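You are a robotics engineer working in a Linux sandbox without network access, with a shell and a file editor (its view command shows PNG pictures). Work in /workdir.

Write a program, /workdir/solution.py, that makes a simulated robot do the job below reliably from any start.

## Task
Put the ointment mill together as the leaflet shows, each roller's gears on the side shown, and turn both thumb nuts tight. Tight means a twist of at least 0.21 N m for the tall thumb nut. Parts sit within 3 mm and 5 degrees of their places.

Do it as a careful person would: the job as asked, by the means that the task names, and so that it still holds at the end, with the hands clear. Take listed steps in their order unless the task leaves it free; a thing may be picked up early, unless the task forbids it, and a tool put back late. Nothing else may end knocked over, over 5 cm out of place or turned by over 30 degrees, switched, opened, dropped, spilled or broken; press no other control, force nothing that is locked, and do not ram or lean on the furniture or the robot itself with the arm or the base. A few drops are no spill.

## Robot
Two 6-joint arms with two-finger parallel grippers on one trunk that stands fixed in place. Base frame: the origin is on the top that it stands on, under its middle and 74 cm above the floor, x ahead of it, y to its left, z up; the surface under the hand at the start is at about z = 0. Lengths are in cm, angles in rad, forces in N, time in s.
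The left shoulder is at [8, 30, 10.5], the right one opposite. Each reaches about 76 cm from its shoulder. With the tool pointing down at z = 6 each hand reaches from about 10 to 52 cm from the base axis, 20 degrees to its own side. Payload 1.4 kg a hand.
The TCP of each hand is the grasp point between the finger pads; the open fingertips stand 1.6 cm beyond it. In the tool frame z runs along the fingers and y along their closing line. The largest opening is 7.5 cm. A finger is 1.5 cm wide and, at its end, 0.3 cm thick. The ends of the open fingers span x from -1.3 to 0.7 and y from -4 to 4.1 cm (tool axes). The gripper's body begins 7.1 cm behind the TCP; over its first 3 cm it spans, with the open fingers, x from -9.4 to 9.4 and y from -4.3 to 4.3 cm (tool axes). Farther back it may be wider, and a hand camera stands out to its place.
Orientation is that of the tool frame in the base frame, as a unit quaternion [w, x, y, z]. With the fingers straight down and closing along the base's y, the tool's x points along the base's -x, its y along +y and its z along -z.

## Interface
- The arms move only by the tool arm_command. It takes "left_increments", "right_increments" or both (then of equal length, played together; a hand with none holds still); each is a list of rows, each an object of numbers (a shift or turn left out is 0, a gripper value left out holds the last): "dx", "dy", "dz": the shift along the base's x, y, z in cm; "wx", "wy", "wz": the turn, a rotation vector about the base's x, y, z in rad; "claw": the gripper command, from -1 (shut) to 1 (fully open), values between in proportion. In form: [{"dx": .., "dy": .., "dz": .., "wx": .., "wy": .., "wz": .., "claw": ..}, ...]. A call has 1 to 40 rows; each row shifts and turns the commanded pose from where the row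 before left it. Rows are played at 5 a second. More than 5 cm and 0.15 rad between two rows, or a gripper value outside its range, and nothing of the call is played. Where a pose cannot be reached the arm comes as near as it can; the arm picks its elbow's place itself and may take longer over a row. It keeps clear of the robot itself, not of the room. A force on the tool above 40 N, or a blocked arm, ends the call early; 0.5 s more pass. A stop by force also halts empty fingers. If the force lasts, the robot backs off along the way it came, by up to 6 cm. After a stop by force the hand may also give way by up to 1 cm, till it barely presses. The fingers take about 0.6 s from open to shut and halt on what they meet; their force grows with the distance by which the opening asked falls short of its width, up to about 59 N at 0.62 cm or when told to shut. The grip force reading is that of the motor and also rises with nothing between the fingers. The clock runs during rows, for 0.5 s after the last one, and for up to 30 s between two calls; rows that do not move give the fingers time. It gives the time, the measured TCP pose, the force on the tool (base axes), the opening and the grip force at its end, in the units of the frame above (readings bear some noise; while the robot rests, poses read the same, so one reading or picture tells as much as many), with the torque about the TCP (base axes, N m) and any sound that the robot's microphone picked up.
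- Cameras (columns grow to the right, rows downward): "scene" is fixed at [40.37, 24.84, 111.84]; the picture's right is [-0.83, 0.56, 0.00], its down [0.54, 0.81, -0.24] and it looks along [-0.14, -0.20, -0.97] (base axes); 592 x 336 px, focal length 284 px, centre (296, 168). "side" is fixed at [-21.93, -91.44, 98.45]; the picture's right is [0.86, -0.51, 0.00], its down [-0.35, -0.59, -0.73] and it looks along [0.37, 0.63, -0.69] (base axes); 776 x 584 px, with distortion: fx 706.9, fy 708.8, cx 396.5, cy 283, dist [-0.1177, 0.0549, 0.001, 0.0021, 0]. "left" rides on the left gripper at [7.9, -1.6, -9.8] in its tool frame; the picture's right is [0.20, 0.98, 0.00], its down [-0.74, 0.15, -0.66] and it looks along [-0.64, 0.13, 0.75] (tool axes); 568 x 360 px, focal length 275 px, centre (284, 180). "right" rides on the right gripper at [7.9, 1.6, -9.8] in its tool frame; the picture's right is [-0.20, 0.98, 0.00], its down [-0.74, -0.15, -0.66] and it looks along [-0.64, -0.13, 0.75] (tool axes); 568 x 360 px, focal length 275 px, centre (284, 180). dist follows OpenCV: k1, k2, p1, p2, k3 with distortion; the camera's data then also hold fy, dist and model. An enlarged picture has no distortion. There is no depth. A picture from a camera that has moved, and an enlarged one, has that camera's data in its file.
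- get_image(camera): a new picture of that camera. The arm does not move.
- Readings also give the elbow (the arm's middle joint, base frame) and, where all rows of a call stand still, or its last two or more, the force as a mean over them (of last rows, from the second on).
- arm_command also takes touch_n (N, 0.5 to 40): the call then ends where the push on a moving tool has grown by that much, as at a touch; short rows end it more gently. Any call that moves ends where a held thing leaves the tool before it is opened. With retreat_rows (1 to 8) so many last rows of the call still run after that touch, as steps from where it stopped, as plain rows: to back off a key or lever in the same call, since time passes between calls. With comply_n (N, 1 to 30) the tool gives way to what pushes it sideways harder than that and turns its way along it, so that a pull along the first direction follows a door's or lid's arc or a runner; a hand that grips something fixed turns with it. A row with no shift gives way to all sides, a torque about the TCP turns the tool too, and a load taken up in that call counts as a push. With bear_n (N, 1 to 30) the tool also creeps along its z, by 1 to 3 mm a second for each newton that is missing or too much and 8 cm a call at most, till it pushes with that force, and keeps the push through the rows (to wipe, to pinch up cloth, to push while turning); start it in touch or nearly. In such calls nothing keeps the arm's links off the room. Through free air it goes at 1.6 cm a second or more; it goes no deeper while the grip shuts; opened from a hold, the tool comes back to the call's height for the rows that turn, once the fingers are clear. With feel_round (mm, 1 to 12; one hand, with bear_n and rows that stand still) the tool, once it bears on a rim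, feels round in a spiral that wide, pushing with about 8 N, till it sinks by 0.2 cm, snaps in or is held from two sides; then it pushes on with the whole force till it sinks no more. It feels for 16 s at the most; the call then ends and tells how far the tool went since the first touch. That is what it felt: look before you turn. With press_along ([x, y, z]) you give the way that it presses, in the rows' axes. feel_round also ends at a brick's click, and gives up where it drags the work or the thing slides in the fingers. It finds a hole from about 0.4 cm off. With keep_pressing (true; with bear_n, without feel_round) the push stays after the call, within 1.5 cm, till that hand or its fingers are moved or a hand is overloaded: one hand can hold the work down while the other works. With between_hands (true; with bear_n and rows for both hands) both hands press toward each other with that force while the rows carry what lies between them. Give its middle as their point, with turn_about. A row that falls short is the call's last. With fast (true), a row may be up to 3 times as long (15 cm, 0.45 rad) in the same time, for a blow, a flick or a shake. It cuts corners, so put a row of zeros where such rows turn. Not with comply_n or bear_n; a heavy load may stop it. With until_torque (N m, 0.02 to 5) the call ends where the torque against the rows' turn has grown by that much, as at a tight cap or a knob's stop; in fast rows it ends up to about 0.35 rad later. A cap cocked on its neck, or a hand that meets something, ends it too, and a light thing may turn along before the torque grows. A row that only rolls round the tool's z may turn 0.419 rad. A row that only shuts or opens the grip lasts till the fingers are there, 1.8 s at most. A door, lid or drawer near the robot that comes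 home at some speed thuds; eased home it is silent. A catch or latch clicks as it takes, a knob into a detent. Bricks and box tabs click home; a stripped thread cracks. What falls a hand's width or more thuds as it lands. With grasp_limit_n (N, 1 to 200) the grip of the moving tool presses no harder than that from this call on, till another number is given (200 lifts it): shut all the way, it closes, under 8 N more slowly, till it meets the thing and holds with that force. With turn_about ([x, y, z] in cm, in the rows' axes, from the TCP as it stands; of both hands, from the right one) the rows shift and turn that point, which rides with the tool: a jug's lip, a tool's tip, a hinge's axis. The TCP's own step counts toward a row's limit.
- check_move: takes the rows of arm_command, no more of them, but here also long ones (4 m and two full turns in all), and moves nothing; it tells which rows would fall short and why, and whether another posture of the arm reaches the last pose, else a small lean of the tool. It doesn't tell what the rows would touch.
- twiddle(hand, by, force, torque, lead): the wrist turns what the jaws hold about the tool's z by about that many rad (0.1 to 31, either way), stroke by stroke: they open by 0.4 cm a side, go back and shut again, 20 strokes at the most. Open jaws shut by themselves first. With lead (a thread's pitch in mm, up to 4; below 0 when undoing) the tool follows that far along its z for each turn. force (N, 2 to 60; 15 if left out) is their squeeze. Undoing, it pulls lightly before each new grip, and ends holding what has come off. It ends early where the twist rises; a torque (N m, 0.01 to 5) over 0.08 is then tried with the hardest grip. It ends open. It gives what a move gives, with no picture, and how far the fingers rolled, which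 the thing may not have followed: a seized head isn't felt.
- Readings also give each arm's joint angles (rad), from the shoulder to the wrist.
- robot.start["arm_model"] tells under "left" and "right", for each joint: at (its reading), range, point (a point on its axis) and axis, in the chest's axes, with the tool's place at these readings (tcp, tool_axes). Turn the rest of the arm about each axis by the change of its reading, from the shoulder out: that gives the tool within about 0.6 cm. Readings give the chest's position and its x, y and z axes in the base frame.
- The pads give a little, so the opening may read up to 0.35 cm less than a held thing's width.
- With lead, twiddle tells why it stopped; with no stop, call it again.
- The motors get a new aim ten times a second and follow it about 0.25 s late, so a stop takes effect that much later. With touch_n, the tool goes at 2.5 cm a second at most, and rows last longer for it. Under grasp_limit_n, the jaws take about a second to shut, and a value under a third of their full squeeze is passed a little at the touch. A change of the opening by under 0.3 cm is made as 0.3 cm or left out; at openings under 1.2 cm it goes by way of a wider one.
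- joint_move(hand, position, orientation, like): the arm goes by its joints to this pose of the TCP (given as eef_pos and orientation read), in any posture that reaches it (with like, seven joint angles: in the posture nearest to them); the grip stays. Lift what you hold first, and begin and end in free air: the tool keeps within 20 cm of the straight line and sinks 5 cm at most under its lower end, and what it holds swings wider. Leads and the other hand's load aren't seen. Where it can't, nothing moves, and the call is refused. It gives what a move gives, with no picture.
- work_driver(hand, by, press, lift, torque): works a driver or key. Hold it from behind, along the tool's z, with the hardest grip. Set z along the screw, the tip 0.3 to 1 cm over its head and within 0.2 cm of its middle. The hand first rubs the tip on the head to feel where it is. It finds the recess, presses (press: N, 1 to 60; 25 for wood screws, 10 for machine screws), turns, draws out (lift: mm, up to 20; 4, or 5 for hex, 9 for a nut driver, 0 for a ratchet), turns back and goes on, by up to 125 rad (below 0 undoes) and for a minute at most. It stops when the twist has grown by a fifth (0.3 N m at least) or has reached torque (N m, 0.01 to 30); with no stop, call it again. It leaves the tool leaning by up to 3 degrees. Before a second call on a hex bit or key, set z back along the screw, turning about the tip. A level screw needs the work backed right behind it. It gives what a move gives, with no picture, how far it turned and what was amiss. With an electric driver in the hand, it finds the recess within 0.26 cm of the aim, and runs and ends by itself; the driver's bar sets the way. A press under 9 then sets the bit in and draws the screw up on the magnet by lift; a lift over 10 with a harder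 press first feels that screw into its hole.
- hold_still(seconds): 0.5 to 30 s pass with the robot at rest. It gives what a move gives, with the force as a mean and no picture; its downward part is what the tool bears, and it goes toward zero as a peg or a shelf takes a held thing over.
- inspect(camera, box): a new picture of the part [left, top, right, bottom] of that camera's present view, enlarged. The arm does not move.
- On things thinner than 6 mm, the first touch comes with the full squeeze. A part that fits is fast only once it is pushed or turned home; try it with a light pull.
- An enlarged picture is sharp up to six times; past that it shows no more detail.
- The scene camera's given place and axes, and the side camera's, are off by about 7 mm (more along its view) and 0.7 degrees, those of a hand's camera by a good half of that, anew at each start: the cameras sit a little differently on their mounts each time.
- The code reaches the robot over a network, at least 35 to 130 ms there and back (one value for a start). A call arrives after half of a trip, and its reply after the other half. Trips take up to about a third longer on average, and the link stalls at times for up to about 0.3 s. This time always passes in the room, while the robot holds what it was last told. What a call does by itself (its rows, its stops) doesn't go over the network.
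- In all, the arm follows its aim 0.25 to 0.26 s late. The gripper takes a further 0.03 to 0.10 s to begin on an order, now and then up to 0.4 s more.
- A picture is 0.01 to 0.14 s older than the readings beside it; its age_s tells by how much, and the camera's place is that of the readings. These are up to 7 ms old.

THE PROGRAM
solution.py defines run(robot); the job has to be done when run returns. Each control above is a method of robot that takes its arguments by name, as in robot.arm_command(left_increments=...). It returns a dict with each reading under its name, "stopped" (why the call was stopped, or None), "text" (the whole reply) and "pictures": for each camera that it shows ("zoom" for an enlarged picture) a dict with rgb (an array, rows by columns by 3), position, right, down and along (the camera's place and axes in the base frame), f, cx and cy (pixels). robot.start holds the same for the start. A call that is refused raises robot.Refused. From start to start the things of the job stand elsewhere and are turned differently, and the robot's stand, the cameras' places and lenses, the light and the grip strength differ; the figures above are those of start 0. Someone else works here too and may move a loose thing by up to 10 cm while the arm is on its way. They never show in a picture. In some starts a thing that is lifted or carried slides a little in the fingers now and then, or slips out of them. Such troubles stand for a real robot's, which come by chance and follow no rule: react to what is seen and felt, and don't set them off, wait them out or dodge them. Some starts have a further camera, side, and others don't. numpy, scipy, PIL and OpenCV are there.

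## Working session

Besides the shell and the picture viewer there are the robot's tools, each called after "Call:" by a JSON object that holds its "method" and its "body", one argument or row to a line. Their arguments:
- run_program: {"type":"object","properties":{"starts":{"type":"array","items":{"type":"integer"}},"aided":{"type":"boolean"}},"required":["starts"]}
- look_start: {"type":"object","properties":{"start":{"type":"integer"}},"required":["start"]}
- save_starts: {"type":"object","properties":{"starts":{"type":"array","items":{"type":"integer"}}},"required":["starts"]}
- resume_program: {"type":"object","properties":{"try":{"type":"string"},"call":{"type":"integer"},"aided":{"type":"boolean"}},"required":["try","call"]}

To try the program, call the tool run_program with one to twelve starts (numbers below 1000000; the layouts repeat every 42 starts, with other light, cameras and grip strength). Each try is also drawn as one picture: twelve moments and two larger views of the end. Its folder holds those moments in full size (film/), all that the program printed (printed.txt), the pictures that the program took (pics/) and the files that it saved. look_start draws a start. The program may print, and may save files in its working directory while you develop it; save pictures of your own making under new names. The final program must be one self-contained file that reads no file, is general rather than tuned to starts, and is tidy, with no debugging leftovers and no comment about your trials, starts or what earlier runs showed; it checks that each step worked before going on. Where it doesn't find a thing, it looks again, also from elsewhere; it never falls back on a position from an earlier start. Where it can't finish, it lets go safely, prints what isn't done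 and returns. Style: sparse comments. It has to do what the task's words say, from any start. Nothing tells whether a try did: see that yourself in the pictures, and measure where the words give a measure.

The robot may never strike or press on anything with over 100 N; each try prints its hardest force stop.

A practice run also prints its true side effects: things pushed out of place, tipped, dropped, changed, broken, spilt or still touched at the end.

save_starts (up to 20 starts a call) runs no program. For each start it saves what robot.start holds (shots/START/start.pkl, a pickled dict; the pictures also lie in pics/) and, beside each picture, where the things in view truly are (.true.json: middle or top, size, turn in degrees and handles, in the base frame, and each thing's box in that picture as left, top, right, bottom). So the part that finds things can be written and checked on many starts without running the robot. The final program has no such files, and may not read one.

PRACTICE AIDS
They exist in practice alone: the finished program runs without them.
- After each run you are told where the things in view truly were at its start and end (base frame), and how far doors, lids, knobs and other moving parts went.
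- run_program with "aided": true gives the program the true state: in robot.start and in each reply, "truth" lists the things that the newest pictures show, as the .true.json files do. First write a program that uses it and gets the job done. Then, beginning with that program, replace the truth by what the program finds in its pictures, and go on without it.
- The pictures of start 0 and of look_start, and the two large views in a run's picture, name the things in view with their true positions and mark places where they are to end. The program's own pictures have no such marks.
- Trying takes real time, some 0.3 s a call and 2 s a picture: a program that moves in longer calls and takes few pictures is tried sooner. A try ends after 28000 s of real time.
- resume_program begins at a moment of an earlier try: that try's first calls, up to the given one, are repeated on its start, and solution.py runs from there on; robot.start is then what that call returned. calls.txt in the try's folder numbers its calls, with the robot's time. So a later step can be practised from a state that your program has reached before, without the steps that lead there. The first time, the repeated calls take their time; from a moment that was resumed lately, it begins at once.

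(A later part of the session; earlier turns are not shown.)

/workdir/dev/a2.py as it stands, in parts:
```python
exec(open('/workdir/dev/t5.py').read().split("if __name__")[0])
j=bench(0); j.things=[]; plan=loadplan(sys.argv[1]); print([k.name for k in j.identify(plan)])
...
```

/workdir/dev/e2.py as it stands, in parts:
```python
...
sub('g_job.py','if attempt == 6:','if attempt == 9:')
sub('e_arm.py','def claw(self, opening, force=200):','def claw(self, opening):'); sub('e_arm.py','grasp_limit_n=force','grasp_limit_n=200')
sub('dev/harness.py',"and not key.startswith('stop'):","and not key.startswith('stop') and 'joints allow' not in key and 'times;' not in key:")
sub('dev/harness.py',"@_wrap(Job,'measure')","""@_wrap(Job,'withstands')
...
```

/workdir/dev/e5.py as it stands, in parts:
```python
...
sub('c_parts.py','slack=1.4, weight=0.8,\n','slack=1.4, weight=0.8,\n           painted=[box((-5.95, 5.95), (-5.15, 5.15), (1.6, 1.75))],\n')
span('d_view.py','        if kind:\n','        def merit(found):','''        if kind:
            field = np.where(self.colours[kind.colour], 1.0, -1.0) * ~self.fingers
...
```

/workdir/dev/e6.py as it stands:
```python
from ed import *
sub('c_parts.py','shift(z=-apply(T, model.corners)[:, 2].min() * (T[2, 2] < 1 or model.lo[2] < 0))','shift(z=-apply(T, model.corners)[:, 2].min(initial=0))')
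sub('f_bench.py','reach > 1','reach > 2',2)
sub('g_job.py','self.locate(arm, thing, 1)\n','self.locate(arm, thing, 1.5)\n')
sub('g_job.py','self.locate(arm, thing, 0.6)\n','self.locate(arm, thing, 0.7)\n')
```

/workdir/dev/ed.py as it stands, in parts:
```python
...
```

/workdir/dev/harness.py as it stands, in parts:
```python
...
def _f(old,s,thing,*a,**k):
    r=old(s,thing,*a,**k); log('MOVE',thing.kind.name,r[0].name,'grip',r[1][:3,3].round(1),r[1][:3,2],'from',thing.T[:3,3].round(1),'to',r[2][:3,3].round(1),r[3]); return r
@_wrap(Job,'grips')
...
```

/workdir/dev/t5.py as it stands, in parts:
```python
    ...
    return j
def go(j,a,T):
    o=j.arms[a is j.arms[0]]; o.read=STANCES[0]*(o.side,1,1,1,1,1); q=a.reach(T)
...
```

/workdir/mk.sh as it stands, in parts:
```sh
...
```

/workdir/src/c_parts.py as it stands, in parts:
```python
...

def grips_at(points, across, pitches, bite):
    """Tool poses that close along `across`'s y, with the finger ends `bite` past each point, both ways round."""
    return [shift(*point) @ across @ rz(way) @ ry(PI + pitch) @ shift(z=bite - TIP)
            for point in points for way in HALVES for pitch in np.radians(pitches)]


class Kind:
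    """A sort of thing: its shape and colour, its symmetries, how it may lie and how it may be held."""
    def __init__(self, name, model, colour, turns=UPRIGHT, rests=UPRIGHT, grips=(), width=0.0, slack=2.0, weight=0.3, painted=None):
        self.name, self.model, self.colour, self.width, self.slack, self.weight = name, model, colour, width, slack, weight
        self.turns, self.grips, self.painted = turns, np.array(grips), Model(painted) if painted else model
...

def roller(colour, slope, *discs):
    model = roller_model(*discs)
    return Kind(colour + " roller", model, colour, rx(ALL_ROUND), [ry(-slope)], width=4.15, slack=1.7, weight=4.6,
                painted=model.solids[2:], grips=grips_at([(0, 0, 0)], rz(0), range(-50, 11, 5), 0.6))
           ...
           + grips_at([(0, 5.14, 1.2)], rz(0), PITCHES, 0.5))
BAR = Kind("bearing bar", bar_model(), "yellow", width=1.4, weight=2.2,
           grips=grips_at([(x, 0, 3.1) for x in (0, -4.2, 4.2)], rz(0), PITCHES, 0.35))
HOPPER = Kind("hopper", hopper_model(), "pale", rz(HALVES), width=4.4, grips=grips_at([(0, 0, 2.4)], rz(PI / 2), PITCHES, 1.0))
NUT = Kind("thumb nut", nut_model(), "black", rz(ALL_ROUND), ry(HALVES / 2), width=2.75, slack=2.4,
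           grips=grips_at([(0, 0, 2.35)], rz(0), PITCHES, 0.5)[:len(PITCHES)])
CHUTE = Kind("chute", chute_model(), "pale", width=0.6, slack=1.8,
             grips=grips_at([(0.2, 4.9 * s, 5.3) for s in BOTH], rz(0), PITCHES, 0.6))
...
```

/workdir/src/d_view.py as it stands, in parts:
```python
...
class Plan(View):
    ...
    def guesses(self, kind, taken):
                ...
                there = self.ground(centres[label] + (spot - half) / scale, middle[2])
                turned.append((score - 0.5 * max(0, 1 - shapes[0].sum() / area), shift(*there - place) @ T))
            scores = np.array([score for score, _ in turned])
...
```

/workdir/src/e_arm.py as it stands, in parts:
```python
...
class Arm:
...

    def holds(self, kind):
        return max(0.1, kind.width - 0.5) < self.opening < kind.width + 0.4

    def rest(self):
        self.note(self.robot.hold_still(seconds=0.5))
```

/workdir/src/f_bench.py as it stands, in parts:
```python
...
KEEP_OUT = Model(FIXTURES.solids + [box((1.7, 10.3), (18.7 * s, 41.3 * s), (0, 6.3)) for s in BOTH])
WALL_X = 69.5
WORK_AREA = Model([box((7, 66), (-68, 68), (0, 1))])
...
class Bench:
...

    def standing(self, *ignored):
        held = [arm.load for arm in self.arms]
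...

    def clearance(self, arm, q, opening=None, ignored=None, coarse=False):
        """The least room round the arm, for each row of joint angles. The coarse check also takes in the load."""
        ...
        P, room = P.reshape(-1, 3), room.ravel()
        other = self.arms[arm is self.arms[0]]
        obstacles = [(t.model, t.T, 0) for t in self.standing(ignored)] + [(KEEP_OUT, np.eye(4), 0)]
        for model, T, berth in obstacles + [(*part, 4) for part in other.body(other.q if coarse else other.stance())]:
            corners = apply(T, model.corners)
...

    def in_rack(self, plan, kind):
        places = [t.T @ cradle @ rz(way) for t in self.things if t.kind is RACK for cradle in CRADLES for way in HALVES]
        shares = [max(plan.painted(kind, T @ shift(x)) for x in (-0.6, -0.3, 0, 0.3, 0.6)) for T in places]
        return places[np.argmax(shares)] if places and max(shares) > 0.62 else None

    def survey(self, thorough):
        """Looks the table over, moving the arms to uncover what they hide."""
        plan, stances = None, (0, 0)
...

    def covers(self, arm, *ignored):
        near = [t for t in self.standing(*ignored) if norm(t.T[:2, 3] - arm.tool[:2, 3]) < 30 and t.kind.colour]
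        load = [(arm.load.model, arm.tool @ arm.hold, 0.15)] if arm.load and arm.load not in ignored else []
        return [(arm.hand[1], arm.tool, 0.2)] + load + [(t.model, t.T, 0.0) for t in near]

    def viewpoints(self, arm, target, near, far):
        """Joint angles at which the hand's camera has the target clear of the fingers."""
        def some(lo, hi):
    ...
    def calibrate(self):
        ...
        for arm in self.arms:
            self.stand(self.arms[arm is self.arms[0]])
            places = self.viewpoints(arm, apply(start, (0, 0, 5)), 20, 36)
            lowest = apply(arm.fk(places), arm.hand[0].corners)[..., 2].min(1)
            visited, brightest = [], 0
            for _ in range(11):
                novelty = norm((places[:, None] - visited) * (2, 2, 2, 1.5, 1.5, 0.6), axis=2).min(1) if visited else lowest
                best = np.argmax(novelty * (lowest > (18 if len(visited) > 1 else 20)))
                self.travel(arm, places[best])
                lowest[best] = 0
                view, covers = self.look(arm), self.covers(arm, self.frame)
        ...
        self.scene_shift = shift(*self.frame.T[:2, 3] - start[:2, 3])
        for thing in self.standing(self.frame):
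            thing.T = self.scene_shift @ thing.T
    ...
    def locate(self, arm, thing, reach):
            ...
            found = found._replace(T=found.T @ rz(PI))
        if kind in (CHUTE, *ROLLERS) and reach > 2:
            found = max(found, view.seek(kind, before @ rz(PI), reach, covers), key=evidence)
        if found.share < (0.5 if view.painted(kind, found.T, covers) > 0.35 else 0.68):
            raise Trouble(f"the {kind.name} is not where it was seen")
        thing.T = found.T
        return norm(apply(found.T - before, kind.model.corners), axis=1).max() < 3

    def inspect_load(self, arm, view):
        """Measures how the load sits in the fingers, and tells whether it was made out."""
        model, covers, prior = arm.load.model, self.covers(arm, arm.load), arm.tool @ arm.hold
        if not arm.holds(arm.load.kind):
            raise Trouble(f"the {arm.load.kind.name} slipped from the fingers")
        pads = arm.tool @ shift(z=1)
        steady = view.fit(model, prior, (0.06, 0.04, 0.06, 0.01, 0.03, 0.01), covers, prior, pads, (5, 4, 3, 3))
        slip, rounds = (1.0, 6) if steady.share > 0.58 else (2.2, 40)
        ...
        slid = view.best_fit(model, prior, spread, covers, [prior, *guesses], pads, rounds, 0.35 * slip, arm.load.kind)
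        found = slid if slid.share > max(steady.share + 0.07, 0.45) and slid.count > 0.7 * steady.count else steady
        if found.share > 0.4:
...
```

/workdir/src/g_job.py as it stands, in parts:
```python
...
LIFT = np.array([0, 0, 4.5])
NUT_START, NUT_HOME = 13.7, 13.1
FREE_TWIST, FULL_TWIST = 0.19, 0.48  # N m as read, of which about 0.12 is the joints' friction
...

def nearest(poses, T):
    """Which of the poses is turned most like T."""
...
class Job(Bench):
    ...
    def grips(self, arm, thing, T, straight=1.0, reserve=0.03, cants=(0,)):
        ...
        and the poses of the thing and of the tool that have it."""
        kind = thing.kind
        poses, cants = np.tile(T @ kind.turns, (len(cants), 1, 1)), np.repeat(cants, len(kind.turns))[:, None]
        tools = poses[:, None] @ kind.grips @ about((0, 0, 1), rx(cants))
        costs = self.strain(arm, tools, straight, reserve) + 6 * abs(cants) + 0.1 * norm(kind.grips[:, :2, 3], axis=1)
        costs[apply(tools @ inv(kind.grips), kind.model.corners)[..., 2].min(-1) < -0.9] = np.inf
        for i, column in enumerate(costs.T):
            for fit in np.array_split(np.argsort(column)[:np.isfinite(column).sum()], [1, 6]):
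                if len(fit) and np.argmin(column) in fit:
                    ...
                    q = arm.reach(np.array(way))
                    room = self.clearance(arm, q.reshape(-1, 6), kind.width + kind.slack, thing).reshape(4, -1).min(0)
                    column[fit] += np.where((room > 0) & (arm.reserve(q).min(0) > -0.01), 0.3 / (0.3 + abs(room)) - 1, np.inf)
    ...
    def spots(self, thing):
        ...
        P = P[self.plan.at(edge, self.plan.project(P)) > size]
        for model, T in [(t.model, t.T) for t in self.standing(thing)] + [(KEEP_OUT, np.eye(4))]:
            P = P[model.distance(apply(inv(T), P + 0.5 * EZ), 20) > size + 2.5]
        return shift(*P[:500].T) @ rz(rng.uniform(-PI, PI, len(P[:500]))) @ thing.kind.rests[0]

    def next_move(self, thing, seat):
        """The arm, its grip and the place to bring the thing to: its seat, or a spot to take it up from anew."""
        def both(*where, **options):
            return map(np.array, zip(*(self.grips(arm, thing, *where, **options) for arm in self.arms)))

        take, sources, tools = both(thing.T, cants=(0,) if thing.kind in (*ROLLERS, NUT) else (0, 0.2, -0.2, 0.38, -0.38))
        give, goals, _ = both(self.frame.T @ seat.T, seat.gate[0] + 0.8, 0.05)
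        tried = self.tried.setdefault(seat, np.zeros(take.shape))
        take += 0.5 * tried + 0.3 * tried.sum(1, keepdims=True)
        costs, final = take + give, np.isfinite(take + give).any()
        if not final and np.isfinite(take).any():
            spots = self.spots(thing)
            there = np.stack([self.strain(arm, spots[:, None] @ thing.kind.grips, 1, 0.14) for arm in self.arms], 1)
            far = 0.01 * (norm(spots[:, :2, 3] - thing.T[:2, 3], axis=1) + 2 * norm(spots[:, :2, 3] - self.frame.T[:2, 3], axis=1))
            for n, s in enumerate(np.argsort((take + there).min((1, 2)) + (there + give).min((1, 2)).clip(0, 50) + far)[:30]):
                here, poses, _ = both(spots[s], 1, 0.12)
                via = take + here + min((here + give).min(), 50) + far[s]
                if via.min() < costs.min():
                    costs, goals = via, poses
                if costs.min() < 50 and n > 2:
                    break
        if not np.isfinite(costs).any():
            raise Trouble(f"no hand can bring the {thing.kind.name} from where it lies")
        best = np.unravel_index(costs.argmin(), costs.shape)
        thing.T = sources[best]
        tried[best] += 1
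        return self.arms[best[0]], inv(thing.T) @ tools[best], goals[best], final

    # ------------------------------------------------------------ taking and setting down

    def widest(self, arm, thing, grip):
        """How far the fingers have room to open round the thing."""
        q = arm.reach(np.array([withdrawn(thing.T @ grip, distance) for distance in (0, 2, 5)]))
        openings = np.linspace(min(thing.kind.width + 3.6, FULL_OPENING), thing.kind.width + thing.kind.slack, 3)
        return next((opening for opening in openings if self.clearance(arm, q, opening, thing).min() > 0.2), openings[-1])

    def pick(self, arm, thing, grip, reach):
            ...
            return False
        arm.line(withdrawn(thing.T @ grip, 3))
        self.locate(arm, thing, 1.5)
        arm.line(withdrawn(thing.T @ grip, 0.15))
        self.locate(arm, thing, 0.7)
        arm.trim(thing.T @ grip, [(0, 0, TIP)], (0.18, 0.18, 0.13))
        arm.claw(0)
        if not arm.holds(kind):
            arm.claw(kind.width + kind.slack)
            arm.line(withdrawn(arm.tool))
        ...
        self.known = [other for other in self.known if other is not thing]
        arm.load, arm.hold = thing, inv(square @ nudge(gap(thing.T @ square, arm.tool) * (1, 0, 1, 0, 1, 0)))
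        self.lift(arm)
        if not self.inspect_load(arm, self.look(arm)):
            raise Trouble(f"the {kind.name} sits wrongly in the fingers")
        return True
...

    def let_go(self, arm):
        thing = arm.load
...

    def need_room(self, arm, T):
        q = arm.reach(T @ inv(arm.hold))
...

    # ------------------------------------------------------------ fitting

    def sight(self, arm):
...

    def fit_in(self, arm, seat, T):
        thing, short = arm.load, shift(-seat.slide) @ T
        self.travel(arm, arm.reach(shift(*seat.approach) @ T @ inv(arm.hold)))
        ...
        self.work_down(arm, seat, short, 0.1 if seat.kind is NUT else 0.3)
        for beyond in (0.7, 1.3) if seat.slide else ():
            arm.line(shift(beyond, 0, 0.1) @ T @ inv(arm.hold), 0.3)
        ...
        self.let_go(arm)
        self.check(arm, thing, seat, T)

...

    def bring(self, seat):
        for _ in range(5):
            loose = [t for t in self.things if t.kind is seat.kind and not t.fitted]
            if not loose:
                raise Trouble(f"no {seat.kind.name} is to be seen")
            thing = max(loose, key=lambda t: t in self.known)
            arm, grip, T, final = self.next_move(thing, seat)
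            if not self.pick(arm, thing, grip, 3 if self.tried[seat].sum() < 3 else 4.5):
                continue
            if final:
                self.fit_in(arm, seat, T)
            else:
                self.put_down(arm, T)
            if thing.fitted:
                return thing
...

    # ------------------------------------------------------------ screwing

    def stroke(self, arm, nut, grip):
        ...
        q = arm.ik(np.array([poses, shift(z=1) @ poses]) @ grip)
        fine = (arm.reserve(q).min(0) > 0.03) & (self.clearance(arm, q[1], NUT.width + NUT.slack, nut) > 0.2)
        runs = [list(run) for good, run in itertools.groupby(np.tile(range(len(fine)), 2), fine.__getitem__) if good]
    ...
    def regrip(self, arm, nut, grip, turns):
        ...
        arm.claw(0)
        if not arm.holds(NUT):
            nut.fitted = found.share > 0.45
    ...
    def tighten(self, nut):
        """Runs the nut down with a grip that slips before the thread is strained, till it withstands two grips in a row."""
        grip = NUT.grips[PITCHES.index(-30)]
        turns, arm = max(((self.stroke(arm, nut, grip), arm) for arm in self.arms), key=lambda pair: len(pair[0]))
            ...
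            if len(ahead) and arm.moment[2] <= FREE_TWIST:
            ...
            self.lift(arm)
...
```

```bash
cd /workdir/dev && cp -r ../src /workdir/dev/src_025 && cat > e9.py <<'E'
from ed import *
# ---- parts
sub('c_parts.py','''def grips_at(points, across, pitches, bite):
    """Tool poses that close along `across`'s y, with the finger ends `bite` past each point, both ways round."""
    return [shift(*point) @ across @ rz(way) @ ry(PI + pitch) @ shift(z=bite - TIP)
            for point in points for way in HALVES for pitch in np.radians(pitches)]''',
'''def grips_at(points, across, pitches, bite, ways=(0, PI)):
    """Tool poses that come from `across`'s z and close along its y, with the finger ends `bite` past each point."""
    return [shift(*point) @ across @ rz(way) @ ry(PI + pitch) @ shift(z=bite - TIP)
            for point in points for way in ways for pitch in np.radians(pitches)]''')
span('c_parts.py','        self.name, self.model, self.colour, self.width,','def roller(colour','''        self.name, self.model, self.colour, self.slack, self.weight = name, model, colour, slack, weight
        self.turns, self.grips, self.painted = turns, np.array(grips), Model(painted) if painted else model
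        self.rests = np.array([shift(z=-apply(T, model.corners)[:, 2].min(initial=0)) @ T for T in rests])
        self.widths = np.broadcast_to(width, 3)

    def width(self, grip):
        """How wide it is between the fingers."""
        return self.widths[abs(grip[:3, 1]).argmax()]


''')
span('c_parts.py','BAR = Kind(','HOPPER = Kind','''BAR = Kind("bearing bar", bar_model(), "yellow", rests=rx(np.arange(4) * PI / 2), width=(0, 1.4, 3.6), weight=2.2,
           grips=grips_at([(x, 0, 3.1) for x in (0, -4.2, 4.2)], rz(0), PITCHES, 0.35)
           + [grip for side, z in ((1, 1.8), (2, 1.1), (3, 1.8))
              for grip in grips_at([(x, 0, z) for x in (-4.2, 4.2)], rx(side * PI / 2), PITCHES, 0.2)])
''')
span('c_parts.py','NUT = Kind(','CHUTE = Kind','''NUT_LEAN = 1.21
NUT = Kind("thumb nut", nut_model(), "black", rz(ALL_ROUND), ry(np.array([0, NUT_LEAN, PI / 2, PI])), width=2.75, slack=2.4,
           grips=grips_at([(0, 0, 2.35)], rz(0), range(-110, 111, 10), 0.5, [0]) + grips_at([(0, 0, 1.9)], rx(PI), PITCHES, 0.5, [0]))
''')
# ---- view
sub('d_view.py','turned.append((score - 0.5 * max(0, 1 - shapes[0].sum() / area), shift(*there - place) @ T))',
'''score -= 0.5 * max(0, 1 - shapes[0].sum() / area) + 0.05 * (1 - rest[2, 2])
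                turned.append((score, shift(*there - place) @ T))''')
# ---- arm
span('e_arm.py','    def holds(self, kind):','    def rest','''    def holds(self, kind, grip):
        return max(0.1, kind.width(grip) - 0.5) < self.opening < kind.width(grip) + 0.4

    @property
    def loaded(self):
        return self.load and self.holds(self.load.kind, inv(self.hold))

''')
# ---- bench
span('f_bench.py','    def standing(self','    def clearance','''    def besides(self, *ignored):
        return [thing for thing in self.things if thing not in ignored]

    def other(self, arm):
        return self.arms[arm is self.arms[0]]

''')
sub('f_bench.py','''        other = self.arms[arm is self.arms[0]]
        obstacles = [(t.model, t.T, 0) for t in self.standing(ignored)]''','''        other = self.other(arm)
        obstacles = [(t.model, t.T, 0) for t in self.besides(ignored, arm.load)]''')
sub('f_bench.py','[(*part, 4) for part','[(*part, ARM_BERTH) for part')
sub('f_bench.py','WALL_X = 69.5','WALL_X, ARM_BERTH = 69.5, 4.0')
sub('f_bench.py','''        other = self.arms[arm is self.arms[0]]
        self.stand(other)
''','''        if not self.other(arm).load:
            self.stand(self.other(arm))
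''')
sub('f_bench.py','self.stand(self.arms[arm is self.arms[0]])','self.stand(self.other(arm))')
sub('f_bench.py','self.standing(self.frame)','self.besides(self.frame)')
span('f_bench.py','    def covers(self','    def viewpoints','''    def covers(self, arm, *ignored):
        hands = [(arm.hand[1], arm.tool, 0.2)] + [(a.hand[0], a.tool, 0.3) for a in self.arms if a.load and a is not arm]
        load = [(arm.load.model, arm.tool @ arm.hold, 0.15)] if arm.load and arm.load not in ignored else []
        near = [t for t in self.besides(arm.load, *ignored) if norm(t.T[:2, 3] - arm.tool[:2, 3]) < 30 and t.kind.colour]
        return hands + load + [(t.model, t.T, 0.0) for t in near]

''')
span('f_bench.py','    def in_rack(self','    def survey','''    def in_rack(self, plan, kind):
        racks = [(FULL_RACK.model, t.T, 0) for t in self.things if t.kind is RACK]
        places = [T @ cradle @ rz(way) for _, T, _ in racks for cradle in CRADLES for way in HALVES]
        shares = [max(plan.painted(kind, T @ shift(x), racks) for x in (-0.6, -0.3, 0, 0.3, 0.6)) for T in places]
        return places[np.argmax(shares)] if places and max(shares) > 0.62 else None

''')
span('f_bench.py','''        if kind in (CHUTE, *ROLLERS) and reach > 2:''','        model, covers, prior = arm.load','''        if kind in (CHUTE, *ROLLERS) and reach > 2:
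            found = max(found, view.seek(kind, before @ rz(PI), reach, covers), key=evidence)
        if kind is NUT and abs(before[2, 2]) < 0.7 and reach > 1:
            rock = unit(np.cross(EZ, before[:3, 2])) * (PI / 2 - NUT_LEAN) * np.sign(before[2, 2] - 0.17)
            rocked = about(apply(found.T, kind.model.middle), nudge(np.r_[0, 0, 0, rock])) @ found.T
            found = max(found, view.seek(kind, rocked, reach, covers), key=evidence)
        if found.share < (0.5 if view.painted(kind, found.T, covers) > 0.35 else 0.68):
            raise Trouble(f"the {kind.name} is not where it was seen")
        thing.T = found.T
        return norm(apply(found.T - before, kind.model.corners), axis=1).max() < 3 and norm((found.T - before)[:3, 2]) < 0.25

    def inspect_load(self, arm, view):
        """Measures how the load sits in the fingers, and tells whether it was made out."""
''')
sub('f_bench.py','if not arm.holds(arm.load.kind):','if not arm.loaded:')
sub('f_bench.py','slid.count > 0.7 * steady.count else','slid.count > max(0.7 * steady.count, 35) else')
# ---- job
sub('g_job.py','self.standing(thing)','self.besides(thing)')
sub('g_job.py','kind.width + kind.slack, thing).reshape','kind.width(kind.grips[i]) + kind.slack, thing).reshape')
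sub('g_job.py','''        return shift(*P[:500].T) @ rz(rng.uniform(-PI, PI, len(P[:500]))) @ thing.kind.rests[0]''',
'''        places = shift(*P[:500].T) @ rz(rng.uniform(-PI, PI, len(P[:500])))
        return np.vstack([places @ rest for rest in thing.kind.rests if rest[2, 2] > min(thing.T[2, 2], 0.8) - 0.2 or len(thing.kind.rests) == 1])''')
span('g_job.py','    def next_move(self','    # ------------------------------------------------------------ taking','''    def next_move(self, thing, seat):
        """The arm, its grip and what it does next: fit the thing, set it down to take it anew, or pass it on."""
        def both(*where, **options):
            return map(np.array, zip(*(self.grips(arm, thing, *where, **options) for arm in self.arms)))

        kind, held_out = thing.kind, any(arm.load for arm in self.arms)
        take, sources, tools = both(thing.T, cants=(0,) if held_out or kind in (*ROLLERS, NUT) else (0, 0.2, -0.2, 0.38, -0.38))
        for arm, costs, poses in zip(self.arms, take, tools) if held_out else ():
            room = np.min([self.clearance(arm, arm.reach(poses), opening, thing, coarse=True) for opening in (2, 5.5)], axis=0)
            costs[(room < 0.2 - ARM_BERTH) | bool(arm.load)] = np.inf
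        give, goals, _ = both(self.frame.T @ seat.T, seat.gate[0] + 0.8, 0.05)
        give[:, ~from_above(kind.grips)] = np.inf
        tried = self.tried.setdefault(seat, np.zeros(take.shape))
        take += 0.5 * tried + 0.3 * tried.sum(1, keepdims=True)
        costs, action = take + give, functools.partial(self.fit_in, seat)
        if np.isinf(costs).all() and np.isfinite(take).any():
            spots, action = self.spots(thing), self.put_down
            there = np.stack([self.strain(arm, spots[:, None] @ kind.grips, 1, 0.14) for arm in self.arms], 1)
            far = 0.01 * (norm(spots[:, :2, 3] - thing.T[:2, 3], axis=1) + 2 * norm(spots[:, :2, 3] - self.frame.T[:2, 3], axis=1))
            for n, s in enumerate(np.argsort((take + there).min((1, 2)) + (there + give).min((1, 2)).clip(0, 50) + far)[:30]):
                here, poses, _ = both(spots[s], 1, 0.12)
                via = take + here + min((here + give).min(), 50) + far[s]
                if via.min() < costs.min():
                    costs, goals = via, poses
                if costs.min() < 50 and n > 2:
                    break
            if costs.min() > 50 and np.isinf(take[:, from_above(kind.grips)]).all():
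                costs, action = take, lambda arm, _: self.hold_out(arm)
        if np.isinf(costs).all():
            raise Trouble(f"no hand can bring the {kind.name} from where it lies")
        best = np.unravel_index(costs.argmin(), costs.shape)
        arm, thing.T = self.arms[best[0]], sources[best]
        tried[best] += 1
        return arm, inv(thing.T) @ tools[best], functools.partial(action, arm, goals[best])

''')
sub('g_job.py','''def nearest(poses, T):''','''def from_above(tools):
    return tools[..., 2, 2] < -0.6


def nearest(poses, T):''')
sub('g_job.py','''        openings = np.linspace(min(thing.kind.width + 3.6, FULL_OPENING), thing.kind.width + thing.kind.slack, 3)''',
'''        openings = np.linspace(min(thing.kind.width(grip) + 3.6, FULL_OPENING), thing.kind.width(grip) + thing.kind.slack, 3)''')
sub('g_job.py','''        if not arm.holds(kind):
            arm.claw(kind.width + kind.slack)''','''        if not arm.holds(kind, grip):
            arm.claw(kind.width(grip) + kind.slack)''')
sub('g_job.py','''(1, 0, 1, 0, 1, 0)))
''','''(1, 0, 1, 0, 1, 0)))
        if self.other(arm).load:
            self.let_go(self.other(arm))
''')
sub('g_job.py','''        arm.line(withdrawn(thing.T @ grip, 3))
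        self.locate(arm, thing, 1.5)
''','''        arm.line(withdrawn(thing.T @ grip, 3))
        if not self.locate(arm, thing, 1.5):
            return False
''')
span('g_job.py','    def let_go(self, arm):','    def need_room','''    def let_go(self, arm, push=(0, 0, 0)):
        """Opens the fingers, pushes the thing on with them if need be, and draws back."""
        thing = arm.load
        thing.T, arm.load = arm.tool @ arm.hold, None
        arm.claw(thing.kind.width(inv(arm.hold)) + thing.kind.slack)
        if any(push):
            arm.line(shift(*push) @ arm.tool, 0.3)
            arm.line(shift(*-0.5 * unit(push)) @ arm.tool, 0.3)
        arm.line(withdrawn(arm.tool))

''')
sub('g_job.py','''    # ------------------------------------------------------------ fitting
''','''    def hold_out(self, arm):
        """Holds the load with its top toward the other hand."""
        thing, angles = arm.load, rng.uniform(-PI, PI, (3, 3000))
        poses = shift(*rng.uniform((22, -8, 27), (40, 8, 31), (3000, 3)).T) @ rz(angles[0]) @ ry(angles[1]) @ rz(angles[2])
        takes = poses[:, None] @ thing.kind.grips[thing.kind.grips[:, 2, 2] < -0.95]
        costs = self.strain(arm, poses @ inv(arm.hold), 1, 0.15) + self.strain(self.other(arm), takes, 3, 0.25).min(1)
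        self.travel(arm, arm.reach(poses[np.argmin(costs + 2 * arm.side * poses[:, 1, 2])] @ inv(arm.hold)))
        self.inspect_load(arm, self.look(arm))
        thing.T = arm.tool @ arm.hold

    # ------------------------------------------------------------ fitting
''')
span('g_job.py','    def fit_in(self, arm, seat, T):','        thing, short','    def fit_in(self, seat, arm, T):\n')
span('g_job.py','        for beyond in (0.7, 1.3)','        self.check(arm, thing, seat, T)','''        x, _, z = self.offsets(arm, seat, T).mean(0)
        self.let_go(arm, (thing.kind.slack / 2 + 0.6 - x, 0, np.clip(0.1 - z, -0.5, 0)) if seat.slide else ())
''')
sub('g_job.py','def let_go(self, arm, push=(0, 0, 0)):','def let_go(self, arm, push=()):')
sub('g_job.py','        if any(push):','        if push:')
span('g_job.py','    def bring(self, seat):','    # ------------------------------------------------------------ screwing','''    def bring(self, seat):
        for _ in range(8):
            loose = [t for t in self.things if t.kind is seat.kind and not t.fitted]
            if not loose:
                raise Trouble(f"no {seat.kind.name} is to be seen")
            thing = max(loose, key=lambda t: t in self.known)
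            arm, grip, carry_on = self.next_move(thing, seat)
            if self.pick(arm, thing, grip, 3 if self.tried[seat].sum() < 3 else 4.5):
                carry_on()
            if thing.fitted:
                return thing
        raise Trouble(f"the {seat.kind.name} does not stay in its place")

''')
sub('g_job.py','NUT.width + NUT.slack','NUT_OPENING',0)
sub('g_job.py','arm.holds(NUT)','arm.holds(NUT, grip)')
sub('g_job.py','NUT_START, NUT_HOME = 13.7, 13.1','NUT_START, NUT_HOME, NUT_OPENING = 13.7, 13.1, 5.15')
sub('g_job.py','grip = NUT.grips[PITCHES.index(-30)]','grip = NUT.grips[nearest(NUT.grips, ry(PI - 0.52))]')
sub('g_job.py','''                arm.follow(arm.reach(about(nut.T[:3, 3], rz(-ahead)) @ arm.tool), grasp_limit_n=30)''',
'''                with contextlib.suppress(Trouble):  # the fingers may slide off a nut that has come home
                    arm.follow(arm.reach(about(nut.T[:3, 3], rz(-ahead)) @ arm.tool), grasp_limit_n=30)''')
sub('g_job.py','if arm.load and arm.holds(arm.load.kind):','if arm.loaded:')
sub('dev/harness.py',''','to',r[2][:3,3].round(1),r[3])''',''','tilt',round(np.degrees(np.arccos(min(1,thing.T[2,2])))),'to',r[2].args[-1][:3,3].round(1),round(r[2].args[-1][2,2],2),getattr(r[2].func,'__name__','fit'))''')
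E
python3 e9.py && cd .. && grep -n "standing\|\.width\b[^(]" src/*.py; grep -n "def spots" -A12 src/g_job.py
```

```text
src/c_parts.py:11:    """The spans that the slots leave standing."""
73:    def spots(self, thing):
74-        """Poses on bare table at which the thing could be set down."""
75-        P = np.c_[rng.uniform((11, -55), (55, 55), (2500, 2)), np.zeros(2500)]
76-        size = norm((thing.model.hi - thing.model.lo)[:2]) / 2
77-        edge = cv2.distanceTransform(np.uint8(self.plan.table & self.plan.seen), cv2.DIST_L2, 3) * Plan.CELL
78-        P = P[self.plan.at(edge, self.plan.project(P)) > size]
79-        for model, T in [(t.model, t.T) for t in self.besides(thing)] + [(KEEP_OUT, np.eye(4))]:
80-            P = P[model.distance(apply(inv(T), P + 0.5 * EZ), 20) > size + 2.5]
81-        places = shift(*P[:500].T) @ rz(rng.uniform(-PI, PI, len(P[:500])))
82-        return np.vstack([places @ rest for rest in thing.kind.rests if rest[2, 2] > min(thing.T[2, 2], 0.8) - 0.2 or len(thing.kind.rests) == 1])
83-
84-    def next_move(self, thing, seat):
85-        """The arm, its grip and what it does next: fit the thing, set it down to take it anew, or pass it on."""
```

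```bash
cd /workdir/dev && cat > e9.py <<'E'
from ed import *
span('g_job.py','        places = shift(*P[:500].T)','    def next_move','''        places = shift(*P[:500].T) @ rz(rng.uniform(-PI, PI, len(P[:500])))
        return np.vstack([places @ rest for rest in thing.kind.rests])

''')
sub('g_job.py','''            for n, s in enumerate(np.argsort((take''','''            far += 1 - spots[:, 2, 2]
            for n, s in enumerate(np.argsort((take''')
sub('g_job.py','''            spots = spots[np.argsort(costs)[:min(60, np.isfinite(costs).sum())]]''','''            costs[apply(spots @ grip, arm.hand[0].corners)[..., 2].min(1) < -0.3] = np.inf
            spots = spots[np.argsort(costs - spots[:, 2, 2])[:min(60, np.isfinite(costs).sum())]]''')
span('dev/t5.py',"def go(j,a,T):",None,'''def fake(j):
    """plays the plan without a robot"""
    j.trace=''
    def go(a,q):
        o=j.other(a)
        if not o.load and abs(o.q-o.stance()).max()>.1:
            try: j.route(o,o.stance())
            except Trouble: j.trace+='Y'
            o.read=o.stance()
        try: j.route(a,q)
        except Trouble: j.trace+='X'
        a.read=q
    def pick(a,th,g,reach):
        go(a,a.reach(withdrawn(th.T@g))); a.opening=th.kind.width(g); o=j.other(a); g0=g; g=min(th.kind.grips,key=lambda x:norm(x-g))
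        a.read=a.reach(shift(*LIFT*(not o.load))@th.T@g0); a.load,a.hold=th,inv(g)
        if o.load: o.load=None; o.opening+=2; o.read=o.reach(withdrawn(o.tool))
        j.trace+='/'*round(norm(gap(g,g0)[3:])/.2)+a.name[0]; return True
    def down(a,T,up=LIFT):
        th,g=a.load,inv(a.hold); go(a,a.reach(shift(*up)@T@g)); a.load=None; th.T=T; a.opening+=th.kind.slack; a.read=a.reach(withdrawn(T@g))
        j.trace+=f"{np.degrees(np.arccos(-(T@g)[2,2])):.0f}"+'_'*int(T[2,2]<.9 and th.kind not in ROLLERS); return th
    def fit(seat,a,T): down(a,T,seat.approach).fitted=True
    def look(a): j.trace+='H'
    j.travel,j.pick,j.put_down,j.fit_in,j.look,j.inspect_load=go,pick,down,fit,look,lambda *a:1
    return j
def attempt(j,seat):
    j.trace=''
    try: j.bring(seat)
    except Trouble as e:
        j.trace+='FAIL'; th=next(t for t in j.things if t.kind is seat.kind and not t.fitted); th.T=j.frame.T@seat.T; th.fitted=True
        for a in j.arms: a.load=None; a.read=a.stance()
    return j.trace
if __name__=='__main__':
  for s in map(int,sys.argv[1:]):
    j=fake(bench(s)); t0=time.time()
    out=[seat.kind.name.split()[0 if seat.kind in ROLLERS else -1][:3]+':'+attempt(j,seat) for seat in SEATS]
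    print(s,j.frame.T[:2,3].round(),f'{time.time()-t0:.0f}s',' '.join(out),flush=True)
''')
E
python3 e9.py && cat > t18.py <<'E'
exec(open('/workdir/dev/t5.py').read().split("if __name__")[0])
r=np.random.default_rng(int(sys.argv[2])); K=dict(bar=BAR,nut=NUT)[sys.argv[1]]; out=[]; t0=time.time()
for s in range(int(sys.argv[4]) if len(sys.argv)>4 else 42):
    j=fake(bench(s)); n=r.choice([i for i,x in enumerate(SEATS) if x.kind is K])
    for seat in SEATS[:n]:
        th=next(t for t in j.things if t.kind is seat.kind and not t.fitted); th.T=j.frame.T@seat.T; th.fitted=True
    th=next(t for t in j.things if t.kind is K and not t.fitted)
    for _ in range(200):
        a=r.uniform(0,7); T=shift(*th.T[:2,3]+r.uniform(5,10)*np.array([np.cos(a),np.sin(a)]))@rz(r.uniform(0,7))@K.rests[r.choice(eval(sys.argv[3]))]
        P=apply(T,K.model.skin)
        if P[:,0].max()<64 and P[:,0].min()>10 and all(m.distance(apply(inv(X),P),9).min()>2.5 for m,X in [(t.model,t.T) for t in j.besides(th)]+[(KEEP_OUT,np.eye(4))]): break
    th.T=T; o=attempt(j,SEATS[n]); out.append(f'{s}:{o}'+(f'@{T[:2,3].round()}' if 'FAIL' in o else ''))
print(f'{time.time()-t0:.0f}s',' '.join(out))
E
(python3 t18.py nut 1 "[1,2]" & python3 t18.py bar 1 "[1,3]"; wait) 2>&1 | tail -20
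```

```text
Still running in the background as job /tmp/bash_jobs.1000/469d6201d49d (pid 9391).
```

```bash
cat /tmp/bash_jobs.1000/469d6201d49d/stdout | cut -c1-1500
```

```text
340s 0:l18_l50 1:l21_l40 2:l1_l50 3:l34_r40 4:l21_l50 5:l11_l40 6:FAIL@[48.  1.] 7:l40 8:l40 9:l50 10:l50 11:l22_r40 12:r50 13:l22_l40 14:l11_l40 15:l50 16:lHFAIL@[55. 11.] 17:FAIL@[ 46. -14.] 18:l32_r50 19:l50 20:l31_r50 21:l30 22:l50 23:l50 24:l50 25:l21_l40 26:l22_l50 27:l22_l50 28:l40 29:l50 30:l50 31:l13_l40 32:l50 33:l50 34:l21_r40 35:l50 36:l13_l40 37:l32_r40 38:l40 39:l50 40:l50 41:l31_l50
606s 0:rHl10 1:rHl20 2:rHl10 3:rHlHr20l20 4:rHl20 5:rHl10 6:rHlHr10 7:rHFAIL@[ 45. -30.] 8:rHl40 9:rHl20 10:rHl10 11:rHl10r50 12:rHl20 13:rHlHFAIL@[ 50. -26.] 14:rHl20 15:rHl20r40 16:rHFAIL@[ 49. -27.] 17:rHl10r10 18:rHl20 19:rHl20 20:rHl30 21:rHl0l20 22:rHl10 23:rHl10l20 24:rHl20 25:rHlHr0l20 26:rHl0l40 27:rHl30 28:rHl40 29:rHl10r30 30:rHl50r40 31:rHl20 32:rHl10l20 33:rHl0l10 34:rHFAIL@[ 32. -15.] 35:rHl10 36:rHl0l10 37:rHl0l10 38:FAIL@[ 61. -12.] 39:rHl20 40:rHl10 41:rHl10l20
```

```bash
cd /workdir/dev && cat > t19.py <<'E'
exec(open('/workdir/dev/t5.py').read().split("if __name__")[0])
for s,p in ((6,(48,1)),(17,(46,-14)),(16,(55,11))):
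    j=fake(bench(s))
    for seat in SEATS[:7]:
        th=next(t for t in j.things if t.kind is seat.kind and not t.fitted); th.T=j.frame.T@seat.T; th.fitted=True
    th=next(t for t in j.things if t.kind is NUT and not t.fitted)
    print(s,j.frame.T[:2,3],[(t.kind.name,t.T[:2,3].round()) for t in j.things if not t.fitted and t is not th and norm(t.T[:2,3]-p)<22])
    print([int(np.isfinite(j.grips(a,th,shift(*p))[0]).sum()) for a in j.arms],[[int(np.isfinite(j.grips(a,th,shift(*p)@rz(y)@NUT.rests[1])[0]).sum()) for a in j.arms] for y in np.arange(12)*PI/12])
for s,p in ((7,(45,-30)),(16,(49,-27)),(34,(32,-15)),(3,(30,-40))):
  for rep in range(3):
    j=fake(bench(s)); th=next(t for t in j.things if t.kind is BAR); a=j.arms[1]; g=rng.choice([*range(48,80),*range(112,144)]); a.load,a.hold,a.opening=th,inv(BAR.grips[g]),3.6
    j.travel=lambda a,q:setattr(a,'read',q); j.hold_out(a); o=j.arms[0]; c,_,tools=j.grips(o,th,th.T)
    room=np.min([j.clearance(o,o.reach(tools),w,th,coarse=True) for w in(2,5.5)],0)+4
    print(g,th.T[:3,3].round(),th.T[:3,2],a.tool[:3,2],a.q.round(1),j.clearance(a,a.q[None],coarse=True),room[:48][np.isfinite(c[:48])].round().astype(int))
E
python3 t19.py
```

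```text
6 [30.4 -5. ] [('leaflet', array([66.,  5.])), ('frame', array([30., -5.]))]
[8, 8] [[0, 0], [0, 0], [1, 0], [3, 0], [8, 2], [12, 3], [8, 5], [3, 7], [5, 6], [4, 4], [2, 5], [1, 1]]
17 [ 30.4 -15. ] [('thumb nut', array([45., -5.])), ('frame', array([ 30., -15.])), ('leaflet', array([ 66., -15.]))]
[2, 10] [[0, 1], [0, 1], [0, 1], [0, 2], [0, 2], [2, 8], [2, 11], [1, 7], [0, 7], [0, 6], [0, 1], [0, 0]]
16 [30.4 15. ] [('thumb nut', array([47., 25.]))]
[8, 1] [[3, 0], [4, 0], [4, 0], [8, 0], [13, 0], [16, 0], [15, 0], [9, 0], [5, 0], [3, 0], [2, 0], [2, 0]]
134 [22. -2. 28.] [-0.1   0.84  0.54] [ 0.26  0.54 -0.8 ] [ 1.4 -0.3  1.6  1.2 -0.2  1.8] [1.31] [ 0  0  1  1  2  2  2  3  3  0 -1  0  2  3  5  6  6  0 -1  0  0  0  0  0]
120 [33. -4. 31.] [-0.31  0.8   0.51] [ 0.43  0.6  -0.68] [ 0.6  0.1  1.1  1.1  0.3 -0.5] [2.3] [-1  0  0  0 -1  0  0 -1 -1 -1 -1  0 -1  0  0  0 -1 -1 -1 -1  0  0  0  0  0  0  0  0  0  1  0  0  1  1  1  0  0  0  0]
130 [23. -5. 30.] [-0.26  0.92  0.29] [ 0.2   0.35 -0.92] [ 1.3 -0.2  1.5  1.5 -0.1  2.1] [2.3] [-1 -1  0  0  0  1  1  1  0  1  1  2  3  3  2  2  0  0  0 -1 -1  0  0]
66 [26. -0. 28.] [-0.08  0.76  0.64] [ 0.65  0.53 -0.55] [ 0.9 -0.2  1.6  0.8 -0.2 -1. ] [2.3] [ 1  1  0  0  0  0  0  1  1  2  2  2  1  1  1 -1 -1  0  0  0  0]
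118 [33.  7. 30.] [-0.19 -0.13 -0.97] [-0.01  0.99 -0.14] [ 0.6 -0.   2.  -0.2  0.9 -1.6] [2.3] []
136 [28. -3. 27.] [-0.18  0.64  0.75] [ 0.62  0.66 -0.42] [ 0.9 -0.6  2.1  0.6 -0.1 -1. ] [2.3] [ 1  1  1 -1  0  1  2  2  3  3  3  3  1  0 -1  0  1  3  5  6  0  0  0 -1 -1 -1  0  0  0  0  0  0]
59 [29. -6. 28.] [0.1  0.76 0.65] [ 0.42  0.56 -0.72] [ 1.2 -0.4  1.8  0.9 -0.2  1.8] [2.3] [0 0 0 1 1 1 0 0 0 0 0 0 1 1 2 3 3]
48 [31.  0. 30.] [-0.28  0.85  0.45] [ 0.56  0.53 -0.64] [ 1.  -0.2  1.4  1.  -0.2 -0.8] [2.3] [ 0  1  2  2  3  3  3  3  1  1  1 -1 -1 -1  0  0  0  0  0  0  0  0 -1 -1 -1  0  1  3  5  6  6  6  3  1  0]
115 [24.  1. 28.] [-0.03  0.88  0.47] [ 0.87  0.25 -0.41] [ 1.5 -0.1  1.7  1.  -1.   1.7] [-0.61] [ 2  1  1  1  0  0  0 -1  0  0  0  0  0  0  0  5  4  4  3  2  1  0]
55 [33. -2. 27.] [-0.44  0.75  0.5 ] [ 0.24  0.63 -0.73] [ 0.7 -0.   1.5  1.   0.3 -0.4] [2.3] [-1 -1  0  0  0  0 -1 -1  0  0  0  0 -1 -1  0 -1 -1 -1 -1 -1 -1 -1 -1]
134 [25.  5. 28.] [-0.19  0.61  0.77] [ 0.82  0.53 -0.22] [ 1.6 -0.1  2.1 -0.  -1.   1.9] [-2.67] [ 0  1  1  2  2 -1  0  2  3  5 -1 -1  0  0  0  0]
121 [33. -5. 30.] [-0.17  0.8   0.58] [ 0.5   0.57 -0.64] [ 0.6  0.   1.3  1.   0.2 -0.7] [2.3] [ 0  0  0  0  0  0 -1 -1 -1  0 -1 -1 -1 -1  0  0  0  0  0  1  1  0  0  1  1  1  2  1  1  0  0]
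```

```bash
cd /workdir/dev && cat > e9.py <<'E'
from ed import *
span('c_parts.py','class Kind:','    def width(self','''def grounded(model, poses):
    return np.array([shift(z=-apply(T, model.corners)[:, 2].min(initial=0)) @ T for T in poses])


class Kind:
    """A sort of thing: its shape and colour, its symmetries (turns), how it may come to lie (rests),
    how it may be set down (lays) and how it may be held."""

    def __init__(self, name, model, colour, turns=UPRIGHT, rests=UPRIGHT, lays=None, grips=(), width=0.0, slack=2.0, weight=0.3,
                 painted=None):
        self.name, self.model, self.colour, self.slack, self.weight = name, model, colour, slack, weight
        self.turns, self.grips, self.painted = turns, np.array(grips), Model(painted) if painted else model
        self.rests, self.lays = grounded(model, rests), grounded(model, rests if lays is None else lays)
        self.widths = np.broadcast_to(width, 3)

''')
span('c_parts.py','NUT = Kind(','CHUTE = Kind','''NUT = Kind("thumb nut", nut_model(), "black", rz(ALL_ROUND), ry([0, NUT_LEAN, PI / 2, PI]), ry([0, NUT_LEAN, -NUT_LEAN, 1.9, -1.9]),
           grips_at([(0, 0, 2.35)], rz(0), range(-110, 111, 10), 0.5, [0]) + grips_at([(0, 0, 2)], rz(0), range(120, 241, 10), 0.4, [0]),
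           width=2.75, slack=2.4)
''')
sub('g_job.py','for rest in thing.kind.rests])','for lay in thing.kind.lays])')
sub('g_job.py','places @ rest for','places @ lay for')
sub('g_job.py','about((0, 0, 1), rx(cants))','about((0, 0, 1), (rz if kind is NUT else rx)(cants))')
span('g_job.py','        kind, held_out = thing.kind','        give, goals, _ =','''        kind = thing.kind
        square = kind in ROLLERS or any(arm.load for arm in self.arms) or (kind is NUT and abs(thing.T[2, 2]) > 0.7)
        take, sources, tools = both(thing.T, cants=(0,) if square else (0, 0.2, -0.2, 0.38, -0.38))
        for i, arm in enumerate(self.arms):
            if arm.load:
                take[i], take[1 - i] = np.inf, take[1 - i] + crowding(arm)
''')
sub('g_job.py','''def nearest(poses, T):''','''def crowding(giver):
    """For each grip of the giver's load: how near it would bring the two hands."""
    P = apply(giver.hold @ giver.load.kind.grips, hand_model(-giver.side, 5.0)[0].skin)
    room = giver.hand[0].distance(P.reshape(-1, 3), 4).reshape(len(P), -1).min(1)
    return np.where(room > 1, 2 / room.clip(1, 4), np.inf)


def nearest(poses, T):''')
sub('g_job.py','''            if costs.min() > 50 and np.isinf(take[:, from_above(kind.grips)]).all():
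                costs, action = take, lambda arm, _: self.hold_out(arm)
''','')
sub('g_job.py','''        if np.isinf(costs).all() and np.isfinite(take).any():''','''        if kind is BAR and np.isinf(take[:, from_above(kind.grips)]).all():
            costs, action = take, functools.partial(self.hold_out, dict(zip(self.arms, give.clip(0, 4))))
        elif np.isinf(costs).all() and np.isfinite(take).any():''')
span('g_job.py','    def hold_out(self, arm):','        self.inspect_load(arm, self.look(arm))\n        thing.T','''    def hold_out(self, onward, arm, _):
        """Holds the load where the other hand can take it by its top, with a grip whose onward cost is low."""
        thing, taker, angles = arm.load, self.other(arm), rng.uniform(-PI, PI, (3, 20000))
        poses = shift(*rng.uniform((22, -12, 24), (42, 12, 32), (20000, 3)).T) @ rz(angles[0]) @ ry(angles[1]) @ rz(angles[2])
        poses = poses[(self.strain(arm, poses @ inv(arm.hold), 3, 0.15) < 4) & (arm.side * poses[:, 1, 2] < 0)][:1000]
        poses = poses[self.clearance(arm, arm.reach(poses @ inv(arm.hold)), coarse=True) > 2]
        tops = from_above(thing.kind.grips)
        costs = self.strain(taker, poses[:, None] @ thing.kind.grips[tops], 4, 0.2) + (crowding(arm) + onward[taker])[tops]
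        costs = np.sort(costs)[:, :2].mean(1) + self.strain(arm, poses @ inv(arm.hold), 3, 0.15)
        self.travel(arm, arm.reach(poses[costs.argmin()] @ inv(arm.hold)))
''')
E
python3 e9.py && (timeout 560 python3 t18.py nut 2 "[1,2,3]" 20 & timeout 560 python3 t18.py bar 1 "[1,3,1,3,2]"; wait) 2>&1 | tail -20 | cut -c1-1200
```

```text
251s 0:rHl30l10 1:rHl10 2:rHl50 3:rHl20 4:rHl40 5:rHl40 6:rHl30r20 7:rHl20 8:rHl30l10 9:rHl40 10:rHl10 11:rHl50r10 12:rHl20 13:rHl40 14:rHl20 15:rHl50 16:rHl40 17:rHl40 18:rHl30r40 19:rHl10l40 20:rHl30 21:rHl20l20 22:rHl20 23:rHl40 24:rHl40 25:rHl40 26:rHlHFAIL@[ 43. -69.] 27:rHl40 28:rHl30r20 29:rHl10r30 30:rHl40 31:rHl30 32:rHl50 33:rHl30 34:rHl40 35:rHl40 36:rHl40l10 37:rHl20 38:rHl30 39:rHl40 40:rHl20l20 41:rHl50
```

```bash
cd /workdir/dev && (timeout 500 python3 t18.py nut 2 "[3]" 3 & timeout 500 python3 -m cProfile -s cumtime t18.py nut 1 "[1,2]" 8 | grep -E "^[0-9]+s|g_job|f_bench|b_geom" | head -12; wait) 2>&1 | cut -c1-200
```

```text
245s 0:l18_l50 1:l21_l40 2://l50 3:l32_r40 4:/l50 5:l11_l50 6:/l13_l50 7:l40
        8    0.004    0.001  244.439   30.555 g_job.py:302(bring)
       13    0.107    0.008  234.646   18.050 g_job.py:91(next_move)
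       46    0.001    0.000  232.439    5.053 g_job.py:93(both)
      138    0.007    0.000  232.438    1.684 g_job.py:94(<genexpr>)
       92    0.752    0.008  232.431    2.526 g_job.py:62(grips)
     3577   86.320    0.024  222.204    0.062 f_bench.py:31(clearance)
    25719   10.579    0.000   85.930    0.003 b_geom.py:73(distance)
    33766   35.762    0.001   67.396    0.002 b_geom.py:69(depth)
       27    0.536    0.020    9.626    0.357 f_bench.py:56(route)
      386    0.033    0.000    7.676    0.020 f_bench.py:63(free)
       39    0.381    0.010    2.596    0.067 b_geom.py:46(__init__)
318s 0:l33_l31_r50 1:l32_l21_l50 2:l41_r21_l50
```

```bash
cd /workdir/dev && cat > e9.py <<'E'
from ed import *
sub('g_job.py','''        costs[apply(tools @ inv(kind.grips), kind.model.corners)[..., 2].min(-1) < -0.9] = np.inf
''','''        hand = hand_model(arm.side, kind.widths[1] + kind.slack)[0]
        costs[(lowest(kind.model, tools @ inv(kind.grips)) < -0.9) | (lowest(hand, tools) < 0)] = np.inf
''')
sub('g_job.py','costs[apply(spots @ grip, arm.hand[0].corners)[..., 2].min(1) < -0.3]','costs[lowest(arm.hand[0], spots @ grip) < -0.3]')
sub('f_bench.py','''            lowest = apply(arm.fk(places), arm.hand[0].corners)[..., 2].min(1)
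''','''            heights = lowest(arm.hand[0], arm.fk(places))
''')
sub('f_bench.py','if visited else lowest','if visited else heights')
sub('f_bench.py','(lowest > (18','(heights > (18')
sub('f_bench.py','lowest[best] = 0','heights[best] = 0')
sub('c_parts.py','''def grounded(model, poses):
    return np.array([shift(z=-apply(T, model.corners)[:, 2].min(initial=0)) @ T for T in poses])
''','''def lowest(model, T):
    return (T[..., 2, :3] @ model.corners.T).min(-1) + T[..., 2, 3]


def grounded(model, poses):
    return shift(z=-np.minimum(lowest(model, poses), 0)) @ poses
''')
sub('c_parts.py','[ry(-slope)]','ry([-slope])')
E
python3 e9.py && cat > x4.py <<'E'
def tip(b,th,seat,angle):
    for _ in range(4):
        arm,grip,_=b.next_move(th,seat)
        if b.pick(arm,th,grip,3): break
    sp=b.spots(th); sp=sp[sp[:,2,2]>.9]; g=inv(arm.hold)
    sp=np.vstack([sp@R for R in (rx([angle,-angle]) if th.kind is BAR else np.vstack([rx([angle,-angle]),ry([angle,-angle])]))])
    sp=shift(z=np.maximum(.2-lowest(th.model,sp),1.2-lowest(hand_model(arm.side,7)[0],sp@g)))@sp
    c=b.strain(arm,sp@g,4.5,.1)+rng.uniform(0,4,len(sp))+sp[:,2,3]; sp=sp[np.argsort(c)[:min(60,np.isfinite(c).sum())]]
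    T=sp[np.argmax(b.clearance(arm,arm.reach(sp@g),7)>.4)]
    b.travel(arm,arm.reach(shift(*LIFT)@T@g)); arm.line(T@g); arm.load=None; arm.claw(7); arm.line(withdrawn(arm.tool)); th.T=T; th.fitted=False
def main(robot,b):
    if b is None:
        b=Job(robot); b.done=0; b.persist(b.prepare)
        if CFG.get('leaf'):
            L=next((t for t in b.things if t.kind is LEAFLET),None)
            if L:
                p=apply(L.T,(-7.3,-10,4.4)); a=b.arms[int(p[1]<0)]; Q=b.viewpoints(a,p,15,24); C=a.fk(Q)@a.mount; b.travel(a,Q[np.argmax(C[:,0,2])]); v=b.look(a); u=v.project(p[None])[0]
                robot.inspect(camera=a.name,box=np.r_[u-(110,70),u+(110,70)].clip(0).tolist())
        for th in [t for t in b.things if t.kind in(BAR,NUT)]:
            try: tip(b,th,SEATS[4 if th.kind is BAR else 7],.8 if th.kind is BAR else rng.uniform(.8,1.5))
            except Exception:
                log('tip failed',_tb.format_exc()[-200:])
                for a in b.arms: b.free_hand(a)
        b.survey(True)
    for i in (0,4,5,7,8)[b.done:]:
        b.tried.clear(); b.placed.clear(); b.arms[0].rest(); checkpoint(b,i)
        b.persist(b.bring,SEATS[i]); b.done+=1
    for arm in b.arms: b.stand(arm)
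    log('DONE')
CFG['leaf']=1
E
timeout 500 python3 t18.py nut 1 "[1,2]" 8; cd .. && ./mk.sh x4
```

```text
33s 0:l18_l50 1:l21_l40 2://l50 3:l32_r40 4:/l50 5:l11_l50 6:/l13_l50 7:l40
```

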